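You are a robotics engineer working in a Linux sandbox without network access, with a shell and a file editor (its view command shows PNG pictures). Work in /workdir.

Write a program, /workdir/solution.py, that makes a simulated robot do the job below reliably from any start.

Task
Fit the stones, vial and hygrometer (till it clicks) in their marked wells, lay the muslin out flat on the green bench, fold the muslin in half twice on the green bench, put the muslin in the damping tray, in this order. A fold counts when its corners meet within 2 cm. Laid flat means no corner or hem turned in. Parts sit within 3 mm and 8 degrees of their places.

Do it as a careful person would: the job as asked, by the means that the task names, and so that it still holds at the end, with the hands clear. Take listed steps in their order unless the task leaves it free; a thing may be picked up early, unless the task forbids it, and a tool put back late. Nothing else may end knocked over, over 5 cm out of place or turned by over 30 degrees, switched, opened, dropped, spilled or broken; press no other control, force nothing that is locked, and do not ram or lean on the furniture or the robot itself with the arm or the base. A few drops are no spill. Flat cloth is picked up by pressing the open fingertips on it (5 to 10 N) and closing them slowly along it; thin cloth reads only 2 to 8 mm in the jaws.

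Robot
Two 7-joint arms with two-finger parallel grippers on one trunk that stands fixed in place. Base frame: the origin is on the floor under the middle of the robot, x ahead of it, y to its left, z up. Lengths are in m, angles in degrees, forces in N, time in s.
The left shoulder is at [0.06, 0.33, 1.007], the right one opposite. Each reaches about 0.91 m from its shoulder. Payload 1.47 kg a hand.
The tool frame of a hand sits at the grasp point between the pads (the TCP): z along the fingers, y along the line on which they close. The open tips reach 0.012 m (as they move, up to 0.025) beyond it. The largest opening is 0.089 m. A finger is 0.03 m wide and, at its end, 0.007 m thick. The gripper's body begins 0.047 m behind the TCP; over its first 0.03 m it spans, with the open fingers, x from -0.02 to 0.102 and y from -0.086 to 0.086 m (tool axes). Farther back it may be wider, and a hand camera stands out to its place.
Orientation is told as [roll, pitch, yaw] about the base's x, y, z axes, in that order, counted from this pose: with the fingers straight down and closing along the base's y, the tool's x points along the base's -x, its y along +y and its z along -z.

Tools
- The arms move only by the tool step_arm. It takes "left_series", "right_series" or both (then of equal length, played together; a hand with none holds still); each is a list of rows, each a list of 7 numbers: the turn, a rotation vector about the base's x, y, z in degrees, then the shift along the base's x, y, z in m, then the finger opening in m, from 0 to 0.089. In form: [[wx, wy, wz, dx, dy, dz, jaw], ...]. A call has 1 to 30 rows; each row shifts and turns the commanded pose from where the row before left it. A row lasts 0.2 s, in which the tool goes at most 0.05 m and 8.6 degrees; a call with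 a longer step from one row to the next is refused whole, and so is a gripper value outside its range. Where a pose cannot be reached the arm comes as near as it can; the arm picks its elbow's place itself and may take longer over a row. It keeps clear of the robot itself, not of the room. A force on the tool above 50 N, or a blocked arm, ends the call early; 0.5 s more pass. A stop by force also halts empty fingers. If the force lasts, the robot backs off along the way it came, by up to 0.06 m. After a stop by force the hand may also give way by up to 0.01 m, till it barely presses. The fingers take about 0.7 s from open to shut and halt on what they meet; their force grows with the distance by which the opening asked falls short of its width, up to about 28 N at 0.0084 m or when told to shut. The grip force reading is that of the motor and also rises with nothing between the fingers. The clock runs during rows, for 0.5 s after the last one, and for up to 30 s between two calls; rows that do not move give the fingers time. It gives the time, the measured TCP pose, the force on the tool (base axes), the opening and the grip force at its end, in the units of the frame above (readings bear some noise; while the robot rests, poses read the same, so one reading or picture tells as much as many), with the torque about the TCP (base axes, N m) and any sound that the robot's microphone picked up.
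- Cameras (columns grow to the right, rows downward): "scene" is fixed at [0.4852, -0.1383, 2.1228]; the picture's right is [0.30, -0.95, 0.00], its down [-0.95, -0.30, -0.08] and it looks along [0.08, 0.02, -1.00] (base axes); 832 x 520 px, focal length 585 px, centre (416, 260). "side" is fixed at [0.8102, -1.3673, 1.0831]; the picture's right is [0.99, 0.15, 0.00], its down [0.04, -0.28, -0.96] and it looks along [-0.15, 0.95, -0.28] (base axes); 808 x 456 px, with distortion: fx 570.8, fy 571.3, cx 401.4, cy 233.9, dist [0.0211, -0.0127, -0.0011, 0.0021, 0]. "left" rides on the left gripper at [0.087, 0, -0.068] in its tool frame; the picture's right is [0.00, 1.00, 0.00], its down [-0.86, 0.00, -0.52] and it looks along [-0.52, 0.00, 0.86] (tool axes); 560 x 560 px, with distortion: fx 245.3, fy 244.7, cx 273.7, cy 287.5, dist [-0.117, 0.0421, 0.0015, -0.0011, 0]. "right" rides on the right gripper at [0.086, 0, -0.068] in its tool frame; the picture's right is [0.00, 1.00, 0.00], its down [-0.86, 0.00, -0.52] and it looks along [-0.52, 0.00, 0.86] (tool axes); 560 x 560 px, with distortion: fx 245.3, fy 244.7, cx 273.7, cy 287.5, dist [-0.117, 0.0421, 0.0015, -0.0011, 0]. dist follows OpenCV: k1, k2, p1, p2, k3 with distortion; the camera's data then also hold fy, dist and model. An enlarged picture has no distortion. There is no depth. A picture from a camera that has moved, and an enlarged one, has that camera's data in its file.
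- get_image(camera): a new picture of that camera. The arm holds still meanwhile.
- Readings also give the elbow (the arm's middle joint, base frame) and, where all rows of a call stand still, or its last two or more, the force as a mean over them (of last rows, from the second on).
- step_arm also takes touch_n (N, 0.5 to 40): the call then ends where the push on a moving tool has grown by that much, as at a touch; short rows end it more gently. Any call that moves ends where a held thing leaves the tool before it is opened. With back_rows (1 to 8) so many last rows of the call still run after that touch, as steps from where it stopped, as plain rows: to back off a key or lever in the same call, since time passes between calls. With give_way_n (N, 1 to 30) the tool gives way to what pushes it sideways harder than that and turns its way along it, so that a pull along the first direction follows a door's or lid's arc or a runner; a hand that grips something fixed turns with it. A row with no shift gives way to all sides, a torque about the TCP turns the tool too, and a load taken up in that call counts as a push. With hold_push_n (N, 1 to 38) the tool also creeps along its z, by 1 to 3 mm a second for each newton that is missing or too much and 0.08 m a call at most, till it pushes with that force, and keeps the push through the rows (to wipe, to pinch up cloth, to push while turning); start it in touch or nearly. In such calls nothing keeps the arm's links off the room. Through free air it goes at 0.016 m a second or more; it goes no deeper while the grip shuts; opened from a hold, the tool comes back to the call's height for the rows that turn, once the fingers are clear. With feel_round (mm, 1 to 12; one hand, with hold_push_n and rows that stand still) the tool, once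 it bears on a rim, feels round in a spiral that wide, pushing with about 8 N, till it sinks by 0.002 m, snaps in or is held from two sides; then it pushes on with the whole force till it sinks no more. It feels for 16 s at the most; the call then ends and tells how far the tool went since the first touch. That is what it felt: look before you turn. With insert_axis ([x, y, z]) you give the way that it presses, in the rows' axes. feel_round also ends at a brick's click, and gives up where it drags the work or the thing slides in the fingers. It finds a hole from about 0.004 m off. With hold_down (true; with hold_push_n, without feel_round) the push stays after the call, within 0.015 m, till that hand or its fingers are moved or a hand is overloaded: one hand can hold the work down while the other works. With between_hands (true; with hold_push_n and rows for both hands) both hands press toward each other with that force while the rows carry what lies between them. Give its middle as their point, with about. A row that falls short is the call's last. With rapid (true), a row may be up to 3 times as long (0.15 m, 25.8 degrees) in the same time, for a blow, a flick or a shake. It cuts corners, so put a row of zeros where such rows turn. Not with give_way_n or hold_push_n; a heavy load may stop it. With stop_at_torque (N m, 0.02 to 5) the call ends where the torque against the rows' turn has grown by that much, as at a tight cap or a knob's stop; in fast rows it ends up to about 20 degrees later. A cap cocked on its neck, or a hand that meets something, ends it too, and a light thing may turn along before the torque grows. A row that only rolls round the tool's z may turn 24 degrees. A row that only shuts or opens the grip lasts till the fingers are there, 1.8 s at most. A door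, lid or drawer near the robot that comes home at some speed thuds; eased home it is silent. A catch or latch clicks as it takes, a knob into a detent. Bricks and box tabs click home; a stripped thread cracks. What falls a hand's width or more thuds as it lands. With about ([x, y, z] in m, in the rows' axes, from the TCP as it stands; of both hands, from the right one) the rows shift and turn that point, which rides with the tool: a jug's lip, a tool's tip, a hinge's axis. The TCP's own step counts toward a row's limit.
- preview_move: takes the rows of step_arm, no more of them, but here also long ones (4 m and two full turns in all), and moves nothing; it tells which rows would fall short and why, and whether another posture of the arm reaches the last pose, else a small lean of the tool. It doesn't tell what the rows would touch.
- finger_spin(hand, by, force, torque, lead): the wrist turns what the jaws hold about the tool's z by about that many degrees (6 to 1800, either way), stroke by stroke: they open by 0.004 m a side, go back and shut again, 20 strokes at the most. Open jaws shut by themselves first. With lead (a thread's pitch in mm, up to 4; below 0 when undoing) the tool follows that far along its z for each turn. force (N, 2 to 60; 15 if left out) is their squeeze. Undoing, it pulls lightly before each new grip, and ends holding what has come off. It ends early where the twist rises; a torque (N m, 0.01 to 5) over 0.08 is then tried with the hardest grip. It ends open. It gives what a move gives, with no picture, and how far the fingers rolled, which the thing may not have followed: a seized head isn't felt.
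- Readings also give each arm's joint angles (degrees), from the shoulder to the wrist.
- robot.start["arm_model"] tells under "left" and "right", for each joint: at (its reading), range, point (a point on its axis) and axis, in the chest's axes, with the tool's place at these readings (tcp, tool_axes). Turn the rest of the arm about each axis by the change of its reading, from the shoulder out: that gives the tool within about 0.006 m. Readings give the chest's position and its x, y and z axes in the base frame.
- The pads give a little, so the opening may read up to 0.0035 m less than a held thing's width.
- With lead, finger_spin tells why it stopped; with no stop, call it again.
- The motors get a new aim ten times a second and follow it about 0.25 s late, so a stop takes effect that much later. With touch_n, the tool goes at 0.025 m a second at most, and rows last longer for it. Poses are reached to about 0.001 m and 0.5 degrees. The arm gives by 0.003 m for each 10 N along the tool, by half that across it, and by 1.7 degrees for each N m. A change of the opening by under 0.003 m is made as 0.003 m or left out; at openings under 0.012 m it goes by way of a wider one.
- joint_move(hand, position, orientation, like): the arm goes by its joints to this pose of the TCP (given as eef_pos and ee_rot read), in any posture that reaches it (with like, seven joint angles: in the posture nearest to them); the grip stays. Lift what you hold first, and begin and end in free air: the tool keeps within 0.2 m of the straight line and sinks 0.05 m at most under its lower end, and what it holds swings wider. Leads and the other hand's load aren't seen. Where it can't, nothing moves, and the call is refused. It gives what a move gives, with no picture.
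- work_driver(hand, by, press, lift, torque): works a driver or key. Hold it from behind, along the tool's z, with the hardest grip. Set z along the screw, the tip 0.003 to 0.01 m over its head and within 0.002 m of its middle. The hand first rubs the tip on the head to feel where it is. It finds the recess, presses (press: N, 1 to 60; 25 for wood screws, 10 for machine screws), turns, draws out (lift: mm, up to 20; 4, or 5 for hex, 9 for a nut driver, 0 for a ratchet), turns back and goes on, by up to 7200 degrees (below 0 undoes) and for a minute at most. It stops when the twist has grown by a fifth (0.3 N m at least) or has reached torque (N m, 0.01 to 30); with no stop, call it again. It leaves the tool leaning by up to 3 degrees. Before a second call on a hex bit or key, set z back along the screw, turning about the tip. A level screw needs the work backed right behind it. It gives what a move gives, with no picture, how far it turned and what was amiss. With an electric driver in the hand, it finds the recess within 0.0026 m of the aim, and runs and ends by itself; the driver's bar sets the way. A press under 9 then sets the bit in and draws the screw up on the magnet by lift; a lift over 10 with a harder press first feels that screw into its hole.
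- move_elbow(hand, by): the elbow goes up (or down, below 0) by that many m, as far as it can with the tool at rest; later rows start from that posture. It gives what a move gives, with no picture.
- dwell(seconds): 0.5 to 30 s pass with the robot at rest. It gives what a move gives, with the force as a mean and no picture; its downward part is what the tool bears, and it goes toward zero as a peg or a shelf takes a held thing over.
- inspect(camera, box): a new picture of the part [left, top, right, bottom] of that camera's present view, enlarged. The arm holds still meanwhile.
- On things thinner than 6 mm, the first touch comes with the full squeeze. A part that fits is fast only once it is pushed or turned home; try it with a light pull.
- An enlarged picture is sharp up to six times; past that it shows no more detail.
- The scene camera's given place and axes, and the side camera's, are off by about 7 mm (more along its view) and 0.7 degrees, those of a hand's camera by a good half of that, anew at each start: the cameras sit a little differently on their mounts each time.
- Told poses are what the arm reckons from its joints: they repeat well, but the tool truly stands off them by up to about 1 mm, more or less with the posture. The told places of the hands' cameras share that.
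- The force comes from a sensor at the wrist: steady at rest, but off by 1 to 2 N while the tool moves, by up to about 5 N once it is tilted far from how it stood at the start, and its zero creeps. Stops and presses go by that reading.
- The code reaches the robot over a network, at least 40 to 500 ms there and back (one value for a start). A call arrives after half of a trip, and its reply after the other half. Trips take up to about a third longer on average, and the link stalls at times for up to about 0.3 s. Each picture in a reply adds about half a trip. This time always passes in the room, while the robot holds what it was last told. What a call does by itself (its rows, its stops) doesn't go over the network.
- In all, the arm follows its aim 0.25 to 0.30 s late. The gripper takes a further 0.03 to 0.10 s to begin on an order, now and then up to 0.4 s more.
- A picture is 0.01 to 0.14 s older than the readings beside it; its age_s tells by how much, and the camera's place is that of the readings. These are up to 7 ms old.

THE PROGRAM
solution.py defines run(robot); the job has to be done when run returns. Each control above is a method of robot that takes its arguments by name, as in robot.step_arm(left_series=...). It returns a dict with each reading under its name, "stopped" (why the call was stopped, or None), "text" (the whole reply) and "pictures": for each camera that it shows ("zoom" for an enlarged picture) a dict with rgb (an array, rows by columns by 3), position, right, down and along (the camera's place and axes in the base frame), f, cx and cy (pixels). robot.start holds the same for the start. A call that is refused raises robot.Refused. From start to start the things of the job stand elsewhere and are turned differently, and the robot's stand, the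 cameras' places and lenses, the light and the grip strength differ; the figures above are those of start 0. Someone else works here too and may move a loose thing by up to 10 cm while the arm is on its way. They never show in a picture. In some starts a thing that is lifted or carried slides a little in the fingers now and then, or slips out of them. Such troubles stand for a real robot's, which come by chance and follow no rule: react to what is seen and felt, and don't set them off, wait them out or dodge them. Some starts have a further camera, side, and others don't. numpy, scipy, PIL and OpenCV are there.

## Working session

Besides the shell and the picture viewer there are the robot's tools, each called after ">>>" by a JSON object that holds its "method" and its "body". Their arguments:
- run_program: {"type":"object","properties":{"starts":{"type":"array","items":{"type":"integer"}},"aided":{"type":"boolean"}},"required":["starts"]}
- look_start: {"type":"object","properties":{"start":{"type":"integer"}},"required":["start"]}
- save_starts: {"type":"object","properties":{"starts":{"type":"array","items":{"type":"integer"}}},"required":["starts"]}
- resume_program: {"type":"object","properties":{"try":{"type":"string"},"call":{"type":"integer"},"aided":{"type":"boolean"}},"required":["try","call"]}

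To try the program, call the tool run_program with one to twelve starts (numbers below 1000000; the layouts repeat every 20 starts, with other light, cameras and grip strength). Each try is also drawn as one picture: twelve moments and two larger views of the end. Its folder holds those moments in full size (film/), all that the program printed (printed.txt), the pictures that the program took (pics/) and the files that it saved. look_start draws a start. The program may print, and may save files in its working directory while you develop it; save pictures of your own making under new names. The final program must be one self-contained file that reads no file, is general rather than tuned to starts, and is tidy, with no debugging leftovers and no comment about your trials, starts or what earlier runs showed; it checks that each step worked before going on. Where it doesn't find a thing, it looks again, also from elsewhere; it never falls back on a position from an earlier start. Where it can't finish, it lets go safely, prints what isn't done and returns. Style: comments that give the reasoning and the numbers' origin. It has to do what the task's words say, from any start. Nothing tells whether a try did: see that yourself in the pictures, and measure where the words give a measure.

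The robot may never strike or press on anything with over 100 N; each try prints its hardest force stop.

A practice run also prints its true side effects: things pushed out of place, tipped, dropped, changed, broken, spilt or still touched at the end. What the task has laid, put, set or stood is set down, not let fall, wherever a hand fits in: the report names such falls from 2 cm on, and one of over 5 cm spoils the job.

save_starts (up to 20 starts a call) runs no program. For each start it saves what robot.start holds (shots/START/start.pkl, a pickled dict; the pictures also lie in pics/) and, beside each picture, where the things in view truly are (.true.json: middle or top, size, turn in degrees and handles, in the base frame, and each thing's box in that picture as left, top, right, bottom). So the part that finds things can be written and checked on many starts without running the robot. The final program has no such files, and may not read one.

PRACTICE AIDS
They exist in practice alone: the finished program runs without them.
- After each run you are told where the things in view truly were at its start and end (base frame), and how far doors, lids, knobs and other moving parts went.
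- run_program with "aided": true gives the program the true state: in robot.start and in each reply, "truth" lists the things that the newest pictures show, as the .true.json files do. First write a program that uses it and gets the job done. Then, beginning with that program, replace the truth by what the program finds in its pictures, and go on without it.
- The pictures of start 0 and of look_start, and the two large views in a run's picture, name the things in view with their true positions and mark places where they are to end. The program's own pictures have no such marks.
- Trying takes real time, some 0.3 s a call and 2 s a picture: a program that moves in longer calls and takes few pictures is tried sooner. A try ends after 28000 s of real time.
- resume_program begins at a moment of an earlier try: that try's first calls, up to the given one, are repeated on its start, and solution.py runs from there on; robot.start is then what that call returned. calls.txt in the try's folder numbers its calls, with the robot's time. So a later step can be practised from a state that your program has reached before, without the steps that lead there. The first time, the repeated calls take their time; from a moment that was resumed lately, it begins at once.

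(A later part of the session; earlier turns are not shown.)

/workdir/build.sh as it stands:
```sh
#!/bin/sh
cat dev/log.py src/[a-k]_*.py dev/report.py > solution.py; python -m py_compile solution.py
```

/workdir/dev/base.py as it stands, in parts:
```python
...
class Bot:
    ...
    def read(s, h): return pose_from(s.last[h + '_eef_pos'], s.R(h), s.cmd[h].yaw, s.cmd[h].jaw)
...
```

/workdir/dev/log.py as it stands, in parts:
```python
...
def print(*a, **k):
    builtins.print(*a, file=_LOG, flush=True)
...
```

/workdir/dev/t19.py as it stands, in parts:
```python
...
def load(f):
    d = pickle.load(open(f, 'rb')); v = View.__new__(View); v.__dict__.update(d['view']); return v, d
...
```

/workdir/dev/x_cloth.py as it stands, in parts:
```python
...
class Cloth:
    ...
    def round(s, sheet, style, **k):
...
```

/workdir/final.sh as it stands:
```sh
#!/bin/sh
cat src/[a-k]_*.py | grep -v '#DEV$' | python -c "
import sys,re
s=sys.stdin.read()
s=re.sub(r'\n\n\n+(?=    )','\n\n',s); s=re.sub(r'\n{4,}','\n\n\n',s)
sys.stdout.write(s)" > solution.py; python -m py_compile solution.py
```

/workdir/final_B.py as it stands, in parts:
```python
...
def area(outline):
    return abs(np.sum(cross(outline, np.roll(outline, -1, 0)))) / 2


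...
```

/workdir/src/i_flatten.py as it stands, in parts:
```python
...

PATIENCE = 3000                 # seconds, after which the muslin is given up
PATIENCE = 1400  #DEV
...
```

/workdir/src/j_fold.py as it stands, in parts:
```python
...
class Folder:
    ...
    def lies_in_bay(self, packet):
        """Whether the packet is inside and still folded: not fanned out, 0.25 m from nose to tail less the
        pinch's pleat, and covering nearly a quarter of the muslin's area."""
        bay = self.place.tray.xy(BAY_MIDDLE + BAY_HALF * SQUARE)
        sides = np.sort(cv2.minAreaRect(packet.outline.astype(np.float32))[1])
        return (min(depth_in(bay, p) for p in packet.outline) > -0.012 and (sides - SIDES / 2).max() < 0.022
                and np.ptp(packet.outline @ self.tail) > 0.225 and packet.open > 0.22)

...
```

```bash
cd /workdir; python - <<'E'
import re
p='src/j_fold.py'; s=open(p).read()
s=s.replace('''not fanned out, 0.25 m from nose to tail less the
        pinch's pleat, and covering nearly a quarter of the muslin's area."""''','''not fanned out, with no corner tucked under
        (0.25 m from nose to tail, less the pinch's pleat), and covering nearly a quarter of the muslin's area."""''')
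s=s.replace("np.ptp(packet.outline @ self.tail) > 0.225 and packet.open > 0.22","np.ptp(packet.outline @ self.tail) > 0.21 and packet.open > 0.21")
open(p,'w').write(s)
E
sed -n 60,162p src/j_fold.py; cat src/k_run.py; sed -n 275,320p src/i_flatten.py; ./build.sh; timeout 100 python dev/mock.py 'runs/055*' 2>&1 | tail -20
```

```text
            return SIDES[0] / 2
        return None

    def take_strip(self, strip):
        """On two loose layers the fingers may slide the top one alone. So the right hand pinches them
        by the fold and draws them 35 mm along, which raises a ridge in both. The left fingers keep that
        ridge upright between them, 10 mm over the flat cloth, and then close on its open end.
        The hands lean apart, to make room for the right one's camera."""
        handler, arms = self.handler, self.arms
        near, right, far, left = middles_of(strip)
        line = unit(far - near)
        near, far = near - depth_in(strip.outline, near) * line, far + depth_in(strip.outline, far) * line
        # The left half ends below, where it takes the outside of the bend, so it is given a little more.
        aside, draw = -left_of(line), -0.035 * line
        first = Pinch('right', near + 0.019 * line + 0.0025 * aside, left_of(line), 0.045, draw=False, lean=20 * line)
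        second = Pinch('left', far - 0.028 * line + 0.001 * aside, left_of(line), 0.06, draw=False, lean=-15 * line)
        planned = first.middle.copy()
        if not (handler.arrange([first]) and handler.arrange([second])):
            return None
        first.yaw = second.yaw = 180 + heading(line)
        watch = Watch(handler, strip)  #DEV
        if not handler.pinch([first], strip, (0.0015, TWO_LAYERS[1]), half=0.12, lift=0.018):
            return None
        second.middle += first.middle - planned
        if handler.land([second], None, press=False):
            watch('placed', second)  #DEV
            second.middle += draw
            drawn = {'left': second.pose(0.014).but(jaw=0.028), 'right': arms.cmd['right'].but(xy=arms.cmd['right'].xy + draw)}
            stopped = arms.go(drawn, step=0.007)
            watch('drawn', second)  #DEV
            if not stopped and handler.shut([second], TWO_LAYERS, lift=0.015):
                watch('shut', second)  #DEV
                return SIDES[1] / 2
        handler.let_go(smooth=True)
        return None

    def fold(self, sheet, take, slack):
        """Returns the folded sheet, or None. A missed pinch is tried again while the pleat that it has
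        left takes no more than `slack` off a side."""
        size = sheet.size
        for _ in range(4):
            hanging = take(sheet)
            if hanging:
                return self.lay_doubled(hanging)
            sheet = self.handler.look()
            if (size - sheet.size).max() > slack or (sheet.size - size).max() > 0.012:
                break
        return None

    def fold_twice(self, sheet):
        """Returns the muslin folded in four, or None if the corners of a fold don't meet. A fold's bulge
        adds 5 mm to a side; layers that miss each other by 2 cm add 10 mm more, or leave the frame empty
        where the true corners should be. A layer that is turned under makes the sheet smaller."""
        self.tail = toward(45)
        note('fold1')  #DEV
        strip = self.fold(sheet, self.take_sheet, slack=0.012)
        if strip is None:
            return None
        # The true corners are the two far ones; a dent in the fold itself or a blunt end of it does no harm.
        if abs(strip.size.T - SIDES / [2, 1]).max() > 0.016 or strip.gaps[np.argsort(strip.frame[:, 0])[2:]].max() > 0.013:
            return None
        note('fold2')  #DEV
        packet = self.fold(strip, self.take_strip, slack=0.06)
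        if packet is None:
            return None
        # The outer layers are 8 mm short for going round the inner ones, so less is allowed here.
        excess, gap = packet.size.T - SIDES / 2, packet.gaps[np.argmax(packet.frame @ self.tail)]
        true = -0.01 < excess.min() and excess.max() < 0.013 and gap < 0.012
        return packet if true and packet.gaps.max() < 0.018 and packet.dent < 0.007 else None

    def way_to_bay(self, start, back):
        """Places for the hand, in along a diagonal of the bay, and the way in which the packet trails at
        each. It follows like a trailer 0.17 m long. Of many curves the one is taken that brings it in
        straight with the least turning, never pushes it and keeps it off the vial."""
        tray = self.place.tray
        bay, vial = tray.xy(BAY_MIDDLE), tray.well(3)

        def curve(ahead, run_up, *asides):
            # The packet's middle trails the pinch by 0.08 m, and its corners lie 0.12 m from there.
            posts = [start, *(bay + np.c_[[-run_up, -0.1, 0.02, 0.08], [*asides, 0]] @ [ahead, left_of(ahead)])]
            places = np.vstack([np.linspace(a, b, 11)[1:] for a, b in zip(posts, posts[1:])])
            moves, backs = np.diff(places, axis=0, prepend=[start]), [back]
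            for move in moves:
                backs.append(unit(0.17 * backs[-1] - move))
            pushed = np.max(np.sum(moves * backs[:-1], 1) / length(moves))
            backs = np.array(backs[1:])
            to_vial = vial - places - 0.07 * backs
            clear = np.min(abs(np.sum(to_vial * backs, 1)) + abs(cross(to_vial, backs))) - 0.122 - 0.02
            # The hand stays in reach, over the bench, and 0.31 m from the trunk's axis.
            inside = min(0.68 - length(places - SHOULDER['right'][:2]).max(), length(places).min() - 0.31,
                         min(depth_in(self.place.bench, post) for post in posts[1:3]) - 0.08)
            # Turning is best done on the bench, before the packet bears on the rim. In a turn of over
            # 80 degrees the inner edge goes so slack that its corner may roll under.
            turns = abs(cross(backs[1:], backs[:-1]))
            cost = (abs(cross(backs[-1], ahead)) + 0.2 * turns[19:].sum() + 0.6 * max(turns[9:].sum() - 1.4, 0)
                    + 0.2 * length(moves).sum() + 2 * max(pushed - 0.1, 0) - 30 * min(clear, 0) - 10 * min(inside, 0))
            return cost, places, backs

        diagonals = [way for way in SQUARE @ tray.frame / 2 ** 0.5 if way @ toward(-120) > 0.4]
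        wide = np.linspace(-0.12, 0.12, 9)
        options = itertools.product(diagonals, (0.37, 0.3, 0.22), wide, wide * 2 / 3, wide[2:7] / 3)
        return min(itertools.starmap(curve, options), key=lambda found: found[0])[1:]



# ---------------------------------------------------------------- the job

STEPS = ('fit the stones, the vial and the hygrometer', 'lay the muslin out flat', 'fold it twice', 'put it in the tray')


def withdraw(arms):
    """Sets down whatever a hand still holds, and takes both hands up, clear of the work."""
    for hand in HANDS:
        if arms.width(hand) > arms.cmd[hand].jaw + 0.001:
            arms.touch_down(hand, BENCH_Z + tip_length(0), step=0.01)
            arms.go({hand: arms.cmd[hand].but(jaw=min(arms.width(hand) + 0.02, OPEN))}, rest=2)
    arms.go({hand: leaned(hand, pose.but(z=max(pose.z, 0.95))) for hand, pose in arms.cmd.items()})


def tell(arms, news, sheet=None):
    size = '' if sheet is None else ' ({:.0f} x {:.0f} mm)'.format(*1000 * sheet.size.mean(1))
    print(f"{arms.reply['time']:5.0f} s: {news}{size}")


def run(robot):
    place, done = Workplace(robot), 0
    arms = place.arms
    try:
        place.survey()
        place.calibrate()
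        print('layout', layout(place))  #DEV
        seated = Fitter(place).run()
        tell(arms, 'the parts sit in their wells' if seated else 'Not done: the vial is no longer seen upright in its well')
        done = 1
        place.see_tray()
        handler = Handler(place)
        flattener, folder = Flattener(handler), Folder(handler)
        while True:
            sheet = flattener.run()
            tell(arms, 'the muslin lies flat', sheet)
            done = 2
            packet = folder.fold_twice(sheet)
            if packet is not None:
                tell(arms, 'it is folded twice', packet)
                done = 3
                if folder.stow(packet):
                    tell(arms, 'it lies in the tray')
                    break
            tell(arms, 'a fold is not true, so the muslin is laid out again')
            done = 1
            flattener.unfold(folder.tail)
    except Exception as reason:
        # Whatever has gone wrong, the hands still have to let go and come clear.
        print(f'Stopped: {reason}. Not done: {"; ".join(STEPS[done:])}.')
        import traceback; print(traceback.format_exc())  #DEV
    withdraw(arms)
        sheet = self.handler.look()
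        self.remember(np.zeros(2), [])
        if sheet.open < 0.8 or not self.lay_by_hem(sheet, mends=0):
            self.drag_out(sheet, lambda tip: tip.p @ tail)

    def run(self):
        """Works till the muslin lies flat, and returns it as seen then."""
        best, stalls, mends, bends, self.quartered = 0.0, 0, 0, 0, -2
        while self.arms.reply['time'] < PATIENCE:
            sheet = self.handler.look()
            if self.curled is None and sheet.rippled:
                self.wiped = []
                self.curled = [corner for index, corner in enumerate(sheet.frame) if self.iron(sheet, index)]
                continue
            # A tip that only stands up is not turned in, and a crease that has not yielded by then never will.
            if self.curled and bends < 2 and sheet.shortfall < 0.018 and sheet.dent < 0.012:
                self.straighten(sheet, self.curled.pop())
                bends += 1
                continue
            if self.curled is not None and sheet.flat:
                return sheet
            nearly = sheet.open > 0.92 and max(sheet.gaps.max(), sheet.shortfall) < 0.038 and sheet.dent < 0.016
            if nearly and self.touch_up(sheet):
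                continue
            hem_trails = self.turned_over and sheet.open > 0.55
            if hem_trails and not self.wiped:
                # What lay underneath is on top now, and is wiped open before the fingers clamp it.
                for index in self.trailing_first(sheet)[:2]:
                    self.wipe(sheet, index)
                continue
            if (sheet.open > 0.8 or hem_trails) and self.lay_by_hem(sheet, mends):
                best, stalls, mends = 0.0, 0, mends + 1
                continue
            stalls = 0 if sheet.open > best + 0.04 else stalls + 1
            best = max(best, sheet.open)
            if stalls >= 3 or not self.lay_by_tips(sheet):
                # Where laying gains nothing, one hand shakes the folds up anew.
                self.drag_out(sheet, lambda tip: self.trust(sheet, tip) + self.random.normal(0, 0.15))
                best, stalls = 0.0, 0
        raise Failed('the muslin would not lie flat')
    s = Sheet(next(seq)); h.look_at('right', s.centre); out.append('%.2f' % s.open); return s
              ~~~~^^^^^
StopIteration

369 tray one 0.20 one 0.32 rough< 0.32 rough< 0.65 hem> 1.02 Pnl Pnr Pfr Pfl 1.02 T 0.52 Pfl 0.27 rough> 0.25 
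370  0.17 one 0.33 rough< 0.34 rough< 0.31 rough> 0.31 one 0.27 rough> 0.26 rough< 0.55 rough> 0.89 hem< 0.93 quart> 0.99 Pnl Pnr Pfr Pfl 0.99 FLAT False[]
Traceback (most recent call last):
  File "/workdir/dev/mock.py", line 42, in <module>
    sheet = f.run()
  File "<string>", line 1535, in run
  File "/workdir/dev/mock.py", line 39, in look
    s = Sheet(next(seq)); h.look_at('right', s.centre); out.append('%.2f' % s.open); return s
              ~~~~^^^^^
StopIteration

371 tray one 0.22 one 0.42 rough< 0.40 rough> 0.42 rough< 0.43 one 0.30 rough> 0.59 hem< 0.83 flip> 0.54 rough< 0.38 rough> 0.63 hem> 0.95 wfr 0.96 wnr 0.99 wfl 0.98 wnr 0.98 Pnr Pfr Pfl Pnl 0.99 T 0.98 Pnr 0.87 flip< 0.73 wfr wfl 0.73 hem> 1.00 Pnl Pnr Pfr Pfl 1.00 T 0.99 Pnl 0.99 T 0.51 Pnl 0.50  0.50 rough> 0.26 rough> 0.26 rough> 0.51 one 0.50 rough> 0.57 hem< 0.91 quart>
372  0.19 one 0.33 rough< 0.39 rough< 0.39 rough< 0.42 rough> 0.71 quart< 0.93 wfl 0.93 hem< 0.98 Pnl Pnr Pfr Pfl 1.00 FLAT False[]
373 tray one 0.16 one 0.32 rough> 0.44 rough< 0.58 quart> 0.99 Pnl Pnr Pfr Pfl!14 0.99 FLAT False[]
374 tray one 0.20 one 0.32 rough< 0.78 quart> 0.93 wfl 0.93 wfr 0.93 wnr 0.97 flip< 0.74 wfl wfr 0.74 hem> 1.00 wnl 1.01 wnl 1.00 flip< 0.73 wfl wfr 0.74 hem> 0.96 wfr 0.96 wfl 0.96 wnr 0.97 wnl 0.97 flip< 0.75 wfr wfl 0.74 hem> 1.00 wnl 1.01 Pnl Pnr Pfr Pfl 1.01 T 1.02 Pnr 1.02 FLAT False[]
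375 tray one 0.19 one 0.26 rough> 0.40 rough< 0.55 quart> 0.99 Pnl Pnr Pfr Pfl 0.99 FLAT False[]
```

```bash
cd /workdir; sed -n 1,72p src/f_fit.py; sed -n 113,220p src/f_fit.py; grep -n "WELL_V\|TRAY_HALF" src/*.py | head; grep -n "class Tray" -A30 src/*.py | head -60
```

```text
class Fitter:
    """Puts the parts in their wells with the right hand. The fingers close across the row of
    wells, where no neighbour is in their way. A well's floor is level with the bay's."""

    def __init__(self, place):
        self.place, self.arms, self.eyes = place, place.arms, place.eyes

    def move(self, goals, **options):
        return self.arms.go({'right': goals}, **options)

    def tell(self, tag, part):  #DEV
        print(part.name, tag, 't', self.arms.reply['time'], 'w', self.arms.width('right'))  #DEV

    def holds(self, part):
        return self.arms.width('right') > part.diameter - 0.008 > self.arms.cmd['right'].jaw

    def find(self, part, well):
        """Where the next such part stands. One in or by this well comes first; earlier wells are done."""
        for view in self.place.tray_views():
            tray = self.place.tray
            for view in (self.eyes.zoom('right', at_height(tray.centre, BAY_Z), 0.19), view):
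                found = []
                for floor in (BAY_Z, BENCH_Z):
                    for xy, misfit in part.sightings(view, tray.centre, 0.3, floor):
                        on_bench = tray.floor_at(xy) == BENCH_Z
                        if floor == BAY_Z: print('   seen', part.name, np.round(tray.frame @ (xy - tray.centre), 4), round(misfit * 1e3, 1))  #DEV
                        done = any(length(xy - tray.well(k)) < 0.012 for k in range(well))
                        near = depth_in(self.place.bench, xy) > 0 and depth_in(tray.outline(), xy) > -0.13
                        if misfit < 0.004 and on_bench == (floor == BENCH_Z) and near and not done:
                            found.append(xy)
                if found:
                    return min(found, key=lambda xy: length(xy - tray.well(well)))
        raise Failed(f'no upright {part.name} was found')

    def close_look(self, part, xy, floor, limit):
        """The part's place from an enlarged picture, if it stands within the limit of xy."""
        view = self.eyes.zoom('right', at_height(xy, floor + np.mean(part.band[1:])), 0.045)
        seen = part.sightings(view, xy, 0.055, floor)
        print('   near', [((((s[0] - xy) @ toward(self.arms.cmd['right'].yaw + np.array([0, 90])).T) * 1e3).round(1).tolist(), round(float(s[1]) * 1e3, 1)) for s in seen][:2])  #DEV
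        return next((at for at, misfit in seen if misfit < 0.004 and length(at - xy) < limit), None)

    def hover(self, part, xy, floor, well):
        jaw = part.diameter + 0.018
        yaw = self.arms.wrist_yaw('right', [xy, self.place.tray.well(well)], self.place.tray.yaw)
        pose = Pose([*xy, max(floor + part.height + 0.012 + tip_length(jaw), 0.8)], yaw, jaw=jaw)
        self.move([pose.but(z=np.clip(self.arms.cmd['right'].z, pose.z, 0.88)), pose])

    def grip(self, part, xy, floor):
        """Lowers the open fingers round the part and shuts them. Returns whether they hold it."""
        self.arms.settle('right', xy)
        pose = self.arms.cmd['right'].but(z=floor + part.grip + tip_length(part.diameter))
        if self.move(pose, step=0.005, touch_n=4):
            return False
        self.move(pose.but(jaw=part.diameter + 0.004))
        self.move(pose.but(jaw=part.diameter - 0.012), rest=1)
        self.tell('gripped', part)  #DEV
        return self.holds(part)

    def pick(self, part, xy, well):
        """Grips the part. Returns the middle of its foot in the tool's axes, or None if it has gone."""
        arms, floor = self.arms, self.place.tray.floor_at(xy)
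        self.hover(part, xy, floor, well)
        xy = self.close_look(part, xy, floor, 0.015)
        if xy is None or not self.grip(part, xy, floor):
            return None
        # The part and later the well are seen from the same side and distance, so that what is
        # left of the camera's error is the same for both.
        xy = self.close_look(part, arms.pose('right').xy, floor, 0.006)
        return None if xy is None else (at_height(xy, floor) - arms.pose('right').p) @ arms.axes('right')

            self.tell('touch %.4f %s' % (touched[2], ((touched[:2] - place.tray.well(well)) @ F * 1e3).round(1)), part)  #DEV
            print('   lever', (left_of(np.array(arms.reply['right_moment'] - m0)[:2]) @ F).round(3), (arms.force('right') - f0).round(1))  #DEV
            if not self.holds(part) or touched[2] > STRIP_Z + 0.0015:
                return False
            # A part that has slid down in the fingers meets the floor early, but still below the rim.
            if touched[2] < STRIP_Z - 0.0035:
                return True
            chance *= 1 - 0.8 * np.exp(-(length(places - touched[:2]) / 0.0008) ** 2)
        return False

    def put_back(self, part, xy, foot):
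        """A part that has shifted in the fingers rights itself when it is stood in the bay again."""
        if self.holds(part) and not self.carry(xy, foot):
            self.arms.touch_down('right', BAY_Z - 0.01 + foot[2], force=3, step=0.003)

    def let_go(self, part):
        pose = self.arms.pose('right').but(jaw=part.diameter + 0.014)
        self.move(pose, rest=2)
        self.move(pose.but(z=max(pose.z, STRIP_Z + part.height + 0.035)), step=0.02)

    def press_home(self, part, well):
        """Presses on the part with the shut fingertips; their height tells whether it is seated."""
        arms = self.arms
        seated = BAY_Z + part.height + tip_length(0)
        pose = arms.cmd['right'].but(xy=self.place.tray.well(well), z=seated + 0.02, jaw=0)
        self.move([pose.but(z=max(pose.z, arms.cmd['right'].z)), pose], rest=2)
        arms.touch_down('right', seated - 0.006, force=4, step=0.002)
        self.tell('top %.4f' % (arms.pose('right').z - seated), part)  #DEV
        home = abs(arms.pose('right').z - seated) < 0.003
        if home and part is HYGROMETER:
            for push in (18, 25, 32):
                if 'snap' not in arms.heard:
                    arms.play({'right': [arms.cmd['right']] * 6}, hold_push_n=push)
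                    print('push', push, 'snap' in arms.heard)  #DEV
            home = 'snap' in arms.heard
        self.move(pose)
        return home

    def fit(self, part, well):
        place = self.place
        for _ in range(12):
            self.arms.heard = ''
            xy = self.find(part, well)
            foot = self.pick(part, xy, well) if length(xy - place.tray.well(well)) > 0.003 else None
            if length(xy - place.tray.well(well)) <= 0.003 or foot is not None and self.insert(part, well, foot):
                self.let_go(part)
                if self.press_home(part, well):
                    return
                # It lies askew on the well's rim, and is taken out again.
                self.hover(part, place.tray.well(well), STRIP_Z, well)
                self.grip(part, place.tray.well(well), BAY_Z + 0.005)
                foot = np.array([0, 0, part.grip + tip_length(part.diameter) + 0.003])
            if foot is not None:
                self.put_back(part, place.tray.xy([0, 0.03]), foot)
            self.let_go(part)
            print('RETRY', part.name)  #DEV
        raise Failed(f'the {part.name} would not go into its well')

    def run(self):
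        """Fits all the parts. Returns whether the vial, which the hand has to pass closely, still stands."""
        for well, part in enumerate((STONE, STONE, STONE, VIAL, HYGROMETER)):
            self.fit(part, well)
        try:
            return length(self.find(VIAL, 3) - self.place.tray.well(3)) < 0.008
        except Failed:
            return False
src/c_tray.py:6:TRAY_HALF = np.array([0.12, 0.165])
src/c_tray.py:8:WELL_U, WELL_V = (-0.096, -0.052, -0.008, 0.035, 0.088), 0.131     # STONE three times, WATER, METER
src/c_tray.py:25:        points.extend([u, WELL_V] + radius * around)
src/c_tray.py:30:    u, v = TRAY_HALF
src/c_tray.py:51:        return self.xy([WELL_U[index], WELL_V])
src/c_tray.py:54:        return self.xy((TRAY_HALF + margin) * SQUARE)
src/c_tray.py:59:        if abs(u) > TRAY_HALF[0] or abs(v) > TRAY_HALF[1]:
src/f_fit.py:78:        beyond = ends[0, 1] > TRAY_HALF[1]
src/f_fit.py:79:        ends[:, 1] = np.maximum(ends[:, 1], WELL_V + 0.1) if beyond else np.minimum(ends[:, 1], WELL_V - 0.1)
src/g_sheet.py:26:    shown &= ~plan.region(tray.xy([0, WELL_V] + [0.135, 0.052] * SQUARE))
src/c_tray.py:40:class Tray:
src/c_tray.py-41-    """The tray's pose. `bleed` is how far bright areas spread over dark ones in the picture."""
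src/c_tray.py-42-
src/c_tray.py-43-    def __init__(self, x, y, yaw, bleed=0.0, z=STRIP_Z):
src/c_tray.py-44-        self.centre, self.yaw, self.bleed, self.z = np.array([x, y]), yaw, bleed, z
src/c_tray.py-45-        self.frame = toward(np.array([yaw, yaw + 90]))
src/c_tray.py-46-
src/c_tray.py-47-    def xy(self, local):
src/c_tray.py-48-        return self.centre + np.asarray(local, float) @ self.frame
src/c_tray.py-49-
src/c_tray.py-50-    def well(self, index):
src/c_tray.py-51-        return self.xy([WELL_U[index], WELL_V])
src/c_tray.py-52-
src/c_tray.py-53-    def outline(self, margin=0.0):
src/c_tray.py-54-        return self.xy((TRAY_HALF + margin) * SQUARE)
src/c_tray.py-55-
src/c_tray.py-56-    def floor_at(self, xy):
src/c_tray.py-57-        """Height of what a part stands on there."""
src/c_tray.py-58-        u, v = self.frame @ (xy - self.centre)
src/c_tray.py-59-        if abs(u) > TRAY_HALF[0] or abs(v) > TRAY_HALF[1]:
src/c_tray.py-60-            return BENCH_Z
src/c_tray.py-61-        return BAY_Z if v < BAY_MIDDLE[1] + BAY_HALF else STRIP_Z
src/c_tray.py-62-
src/c_tray.py-63-    def edges_seen(self, view, span):
src/c_tray.py-64-        """Searches across each edge of the strip for the steepest rise in red."""
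src/c_tray.py-65-        across = np.linspace(-span, span, 41)
src/c_tray.py-66-        probes = self.xy(STRIP_POINTS[:, None] + STRIP_NORMALS[:, None] * across[:, None])
src/c_tray.py-67-        pixels = view.pixel(at_height(probes, self.z))
src/c_tray.py-68-        red = sample(ndimage.gaussian_filter(view.rgb[..., 0].astype(float), 0.6), pixels)
src/c_tray.py-69-        best = ndimage.gaussian_filter1d(red, max(1.0, 0.008 / span), axis=1, order=1).argmax(1)
src/c_tray.py-70-        rows = np.arange(len(red))
```

```bash
cd /workdir; grep -n "RIM_Z\b" src/*.py | head -5; grep -n "^STONE\|^VIAL\|^HYGRO\|^BENCH_Z\|^BAY_" src/*.py; diff src_bak9/f_fit.py src/f_fit.py; ls shots | head -30; python - <<'E'
import json,glob,numpy as np
for d in sorted(glob.glob('shots/*'),key=lambda s:int(s.split('/')[1]))[:20]:
    f=glob.glob(d+'/pics/*scene*.true.json')
    if not f: continue
    t=json.load(open(f[0]))
    t=t if isinstance(t,list) else t.get('things',t)
    if d.endswith('/0'): print(json.dumps(t)[:2500])
E
```

```text
src/c_tray.py:7:RIM_Z, STRIP_Z, BAY_Z = 0.76, 0.747, 0.737
src/f_fit.py:76:        tray, over = self.place.tray, self.arms.cmd['right'].but(z=RIM_Z + 0.008 + foot[2])
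src/a_arms.py:17:BENCH_Z = 0.73
src/c_tray.py:11:BAY_MIDDLE, BAY_HALF = np.array([0, -0.043]), 0.114
src/d_parts.py:40:STONE = Part('stone', 0.032, 0.024, 0.013, (0.0155, 0, 0.024), lambda w, y: (w > 0.42) & (w > y + 0.2))
src/d_parts.py:41:VIAL = Part('vial', 0.026, 0.074, 0.034, (0.0095, 0.06, 0.074), lambda w, y: y < -0.3)
src/d_parts.py:42:HYGROMETER = Part('hygrometer', 0.046, 0.022, 0.011, (0.0225, 0, 0.022),
74,76c74,81
<         """Takes the part over xy, low enough that it would stay upright if it slipped."""
<         over = self.arms.cmd['right'].but(z=RIM_Z + 0.008 + foot[2])
<         return self.move(over, step=0.02) or self.move(over.but(xy=xy), step=0.03)
---
>         """Takes the part over xy, low enough that it would stay upright if it slipped. The standing vial
>         is higher than that, so the hand goes along the row of wells only on a lane 0.1 m beside it."""
>         tray, over = self.place.tray, self.arms.cmd['right'].but(z=RIM_Z + 0.008 + foot[2])
>         ends = (np.array([over.xy, xy]) - tray.centre) @ tray.frame.T
>         beyond = ends[0, 1] > TRAY_HALF[1]
>         ends[:, 1] = np.maximum(ends[:, 1], WELL_V + 0.1) if beyond else np.minimum(ends[:, 1], WELL_V - 0.1)
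>         posts = [*tray.xy(ends), xy] if length(xy - over.xy) > 0.02 else [xy]
>         return self.move(over, step=0.02) or self.move([over.but(xy=post) for post in posts], step=0.03)
166a172
>         """Fits all the parts. Returns whether the vial, which the hand has to pass closely, still stands."""
168a175,178
>         try:
>             return length(self.find(VIAL, 3) - self.place.tray.well(3)) < 0.008
>         except Failed:
>             return False
0
1
10
11
12
13
14
15
16
17
18
19
2
3
4
5
6
7
8
9
[{"name": "damping tray", "centre": [0.473, -0.455, 0.745], "size": [0.24, 0.33, 0.03], "yaw": -3.0, "tilt": 0, "foot_top_z": [0.73, 0.76], "box": [464, 278, 635, 427]}, {"name": "clay stone", "centre": [0.413, -0.562, 0.749], "size": [0.032, 0.032, 0.024], "yaw": 177.0, "tilt": 0, "foot_top_z": [0.737, 0.761], "box": [578, 383, 595, 398]}, {"name": "clay stone", "centre": [0.416, -0.494, 0.749], "size": [0.032, 0.032, 0.024], "yaw": 177.0, "tilt": 0, "foot_top_z": [0.737, 0.761], "box": [551, 373, 567, 388]}, {"name": "clay stone", "centre": [0.419, -0.427, 0.749], "size": [0.032, 0.032, 0.024], "yaw": 177.0, "tilt": 0, "foot_top_z": [0.737, 0.761], "box": [523, 362, 539, 377]}, {"name": "water vial", "centre": [0.528, -0.458, 0.774], "size": [0.026, 0.026, 0.074], "yaw": 177.0, "tilt": 0, "foot_top_z": [0.737, 0.811], "box": [550, 323, 568, 335]}, {"name": "hygrometer", "centre": [0.523, -0.558, 0.748], "size": [0.046, 0.046, 0.022], "yaw": -3.0, "tilt": 0, "foot_top_z": [0.737, 0.759], "box": [587, 334, 609, 354]}, {"name": "muslin", "centre": [0.637, 0.291, 0.752], "corners": [[0.712, 0.244, 0.75], [0.727, 0.339, 0.746], [0.526, 0.346, 0.735], [0.489, 0.279, 0.734]], "top_z": 0.802, "own_corners": [[0.654, 0.315, 0.734], [0.727, 0.339, 0.746], [0.583, 0.263,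 0.768], [0.489, 0.279, 0.734]], "lies_open": 0.21, "box": [229, 147, 295, 250]}, {"name": "green bench", "top": [0.68, -0.18, 0.73], "size": [1.18, 0.78], "yaw": -90.0}, {"name": "damper", "top": [0.471, -0.498, 0.737], "size": [0.228, 0.232], "yaw": -3.0}]
```

```bash
cd /workdir; python - <<'E'
import json,glob,numpy as np
for d in sorted(glob.glob('shots/*'),key=lambda s:int(s.split('/')[1]))[:20]:
    f=glob.glob(d+'/pics/*scene*.true.json')
    t=json.load(open(f[0]))
    tr=[x for x in t if x['name']=='damping tray']
    if not tr: continue
    tr=tr[0]; c=np.array(tr['centre'][:2]); a=np.radians(tr['yaw']); F=np.array([[np.cos(a),np.sin(a)],[-np.sin(a),np.cos(a)]])
    print(d,[(x['name'][:7],(F@(np.array(x['centre'][:2])-c)).round(3).tolist()) for x in t if x['name'] in('clay stone','water vial','hygrometer')])
E
sed -i 's/^PATIENCE = 3000  /PATIENCE = 1200  /' src/i_flatten.py; ./final.sh; grep -c DEV solution.py; grep -n "^PATIENCE" solution.py; python -m py_compile solution.py
```

```text
0
1215:PATIENCE = 1200                 # seconds, after which the muslin is given up
Traceback (most recent call last):
  File "<stdin>", line 5, in <module>
TypeError: string indices must be integers, not 'str'
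```

```bash
cd /workdir; python - <<'E'
import json,glob,numpy as np
for d in sorted(glob.glob('shots/*'),key=lambda s:int(s.split('/')[1]))[:20]:
    f=glob.glob(d+'/pics/*scene*.true.json')
    t=json.load(open(f[0]))
    t=t if isinstance(t,list) else t.get('things',t)
    tr=[x for x in t if x['name']=='damping tray']
    if not tr: continue
    tr=tr[0]; c=np.array(tr['centre'][:2]); a=np.radians(tr['yaw']); F=np.array([[np.cos(a),np.sin(a)],[-np.sin(a),np.cos(a)]])
    print(d,[(x['name'][:7],(F@(np.array(x['centre'][:2])-c)).round(3).tolist()) for x in t if x['name'] in('clay stone','water vial','hygrometer')])
E
```

```text
shots/0 [('clay st', [-0.054, -0.11]), ('clay st', [-0.055, -0.042]), ('clay st', [-0.055, 0.025]), ('water v', [0.055, -0.0]), ('hygrome', [0.055, -0.1])]
shots/1 [('clay st', [-0.054, -0.11]), ('clay st', [-0.054, -0.042]), ('clay st', [-0.054, 0.026]), ('water v', [0.055, -0.0]), ('hygrome', [0.056, -0.1])]
shots/2 [('clay st', [-0.056, -0.109]), ('clay st', [-0.055, -0.042]), ('clay st', [-0.055, 0.026]), ('water v', [0.055, -0.001]), ('hygrome', [0.055, -0.101])]
shots/3 [('clay st', [-0.054, -0.11]), ('clay st', [-0.054, -0.042]), ('clay st', [-0.054, 0.025]), ('water v', [0.056, 0.001]), ('hygrome', [0.056, -0.099])]
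shots/4 [('clay st', [-0.054, -0.11]), ('clay st', [-0.054, -0.042]), ('clay st', [-0.055, 0.026]), ('water v', [0.056, 0.001]), ('hygrome', [0.056, -0.099])]
shots/5 [('clay st', [-0.056, -0.109]), ('clay st', [-0.055, -0.041]), ('clay st', [-0.054, 0.027]), ('water v', [0.055, 0.0]), ('hygrome', [0.054, -0.1])]
shots/6 [('clay st', [-0.055, -0.11]), ('clay st', [-0.056, -0.042]), ('clay st', [-0.056, 0.025]), ('water v', [0.055, 0.0]), ('hygrome', [0.055, -0.1])]
shots/7 [('clay st', [-0.055, -0.11]), ('clay st', [-0.055, -0.042]), ('clay st', [-0.055, 0.026]), ('water v', [0.055, 0.0]), ('hygrome', [0.055, -0.1])]
shots/8 [('clay st', [-0.055, -0.11]), ('clay st', [-0.055, -0.042]), ('clay st', [-0.056, 0.026]), ('water v', [0.055, 0.0]), ('hygrome', [0.056, -0.1])]
shots/9 [('clay st', [-0.053, -0.111]), ('clay st', [-0.054, -0.042]), ('clay st', [-0.055, 0.025]), ('water v', [0.056, 0.0]), ('hygrome', [0.056, -0.099])]
shots/10 [('clay st', [-0.056, -0.109]), ('clay st', [-0.055, -0.042]), ('clay st', [-0.055, 0.027]), ('water v', [0.055, 0.0]), ('hygrome', [0.054, -0.1])]
shots/11 [('clay st', [-0.056, -0.109]), ('clay st', [-0.055, -0.042]), ('clay st', [-0.055, 0.026]), ('water v', [0.055, -0.001]), ('hygrome', [0.055, -0.101])]
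shots/12 [('clay st', [-0.055, -0.109]), ('clay st', [-0.055, -0.041]), ('clay st', [-0.054, 0.027]), ('water v', [0.055, -0.0]), ('hygrome', [0.055, -0.1])]
shots/13 [('clay st', [-0.054, -0.11]), ('clay st', [-0.055, -0.043]), ('clay st', [-0.055, 0.026]), ('water v', [0.055, 0.001]), ('hygrome', [0.056, -0.099])]
shots/14 [('clay st', [-0.054, -0.11]), ('clay st', [-0.055, -0.042]), ('clay st', [-0.055, 0.026]), ('water v', [0.055, 0.001]), ('hygrome', [0.055, -0.1])]
shots/15 [('clay st', [-0.055, -0.11]), ('clay st', [-0.055, -0.042]), ('clay st', [-0.056, 0.026]), ('water v', [0.055, 0.0]), ('hygrome', [0.055, -0.1])]
shots/16 [('clay st', [-0.055, -0.11]), ('clay st', [-0.056, -0.041]), ('clay st', [-0.055, 0.027]), ('water v', [0.055, -0.0]), ('hygrome', [0.054, -0.1])]
shots/17 [('clay st', [-0.056, -0.11]), ('clay st', [-0.055, -0.042]), ('clay st', [-0.055, 0.026]), ('water v', [0.054, -0.001]), ('hygrome', [0.055, -0.101])]
shots/18 [('clay st', [-0.055, -0.11]), ('clay st', [-0.055, -0.041]), ('clay st', [-0.055, 0.026]), ('water v', [0.054, 0.001]), ('hygrome', [0.055, -0.1])]
shots/19 [('clay st', [-0.055, -0.11]), ('clay st', [-0.055, -0.043]), ('clay st', [-0.055, 0.026]), ('water v', [0.055, 0.0]), ('hygrome', [0.056, -0.1])]
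```

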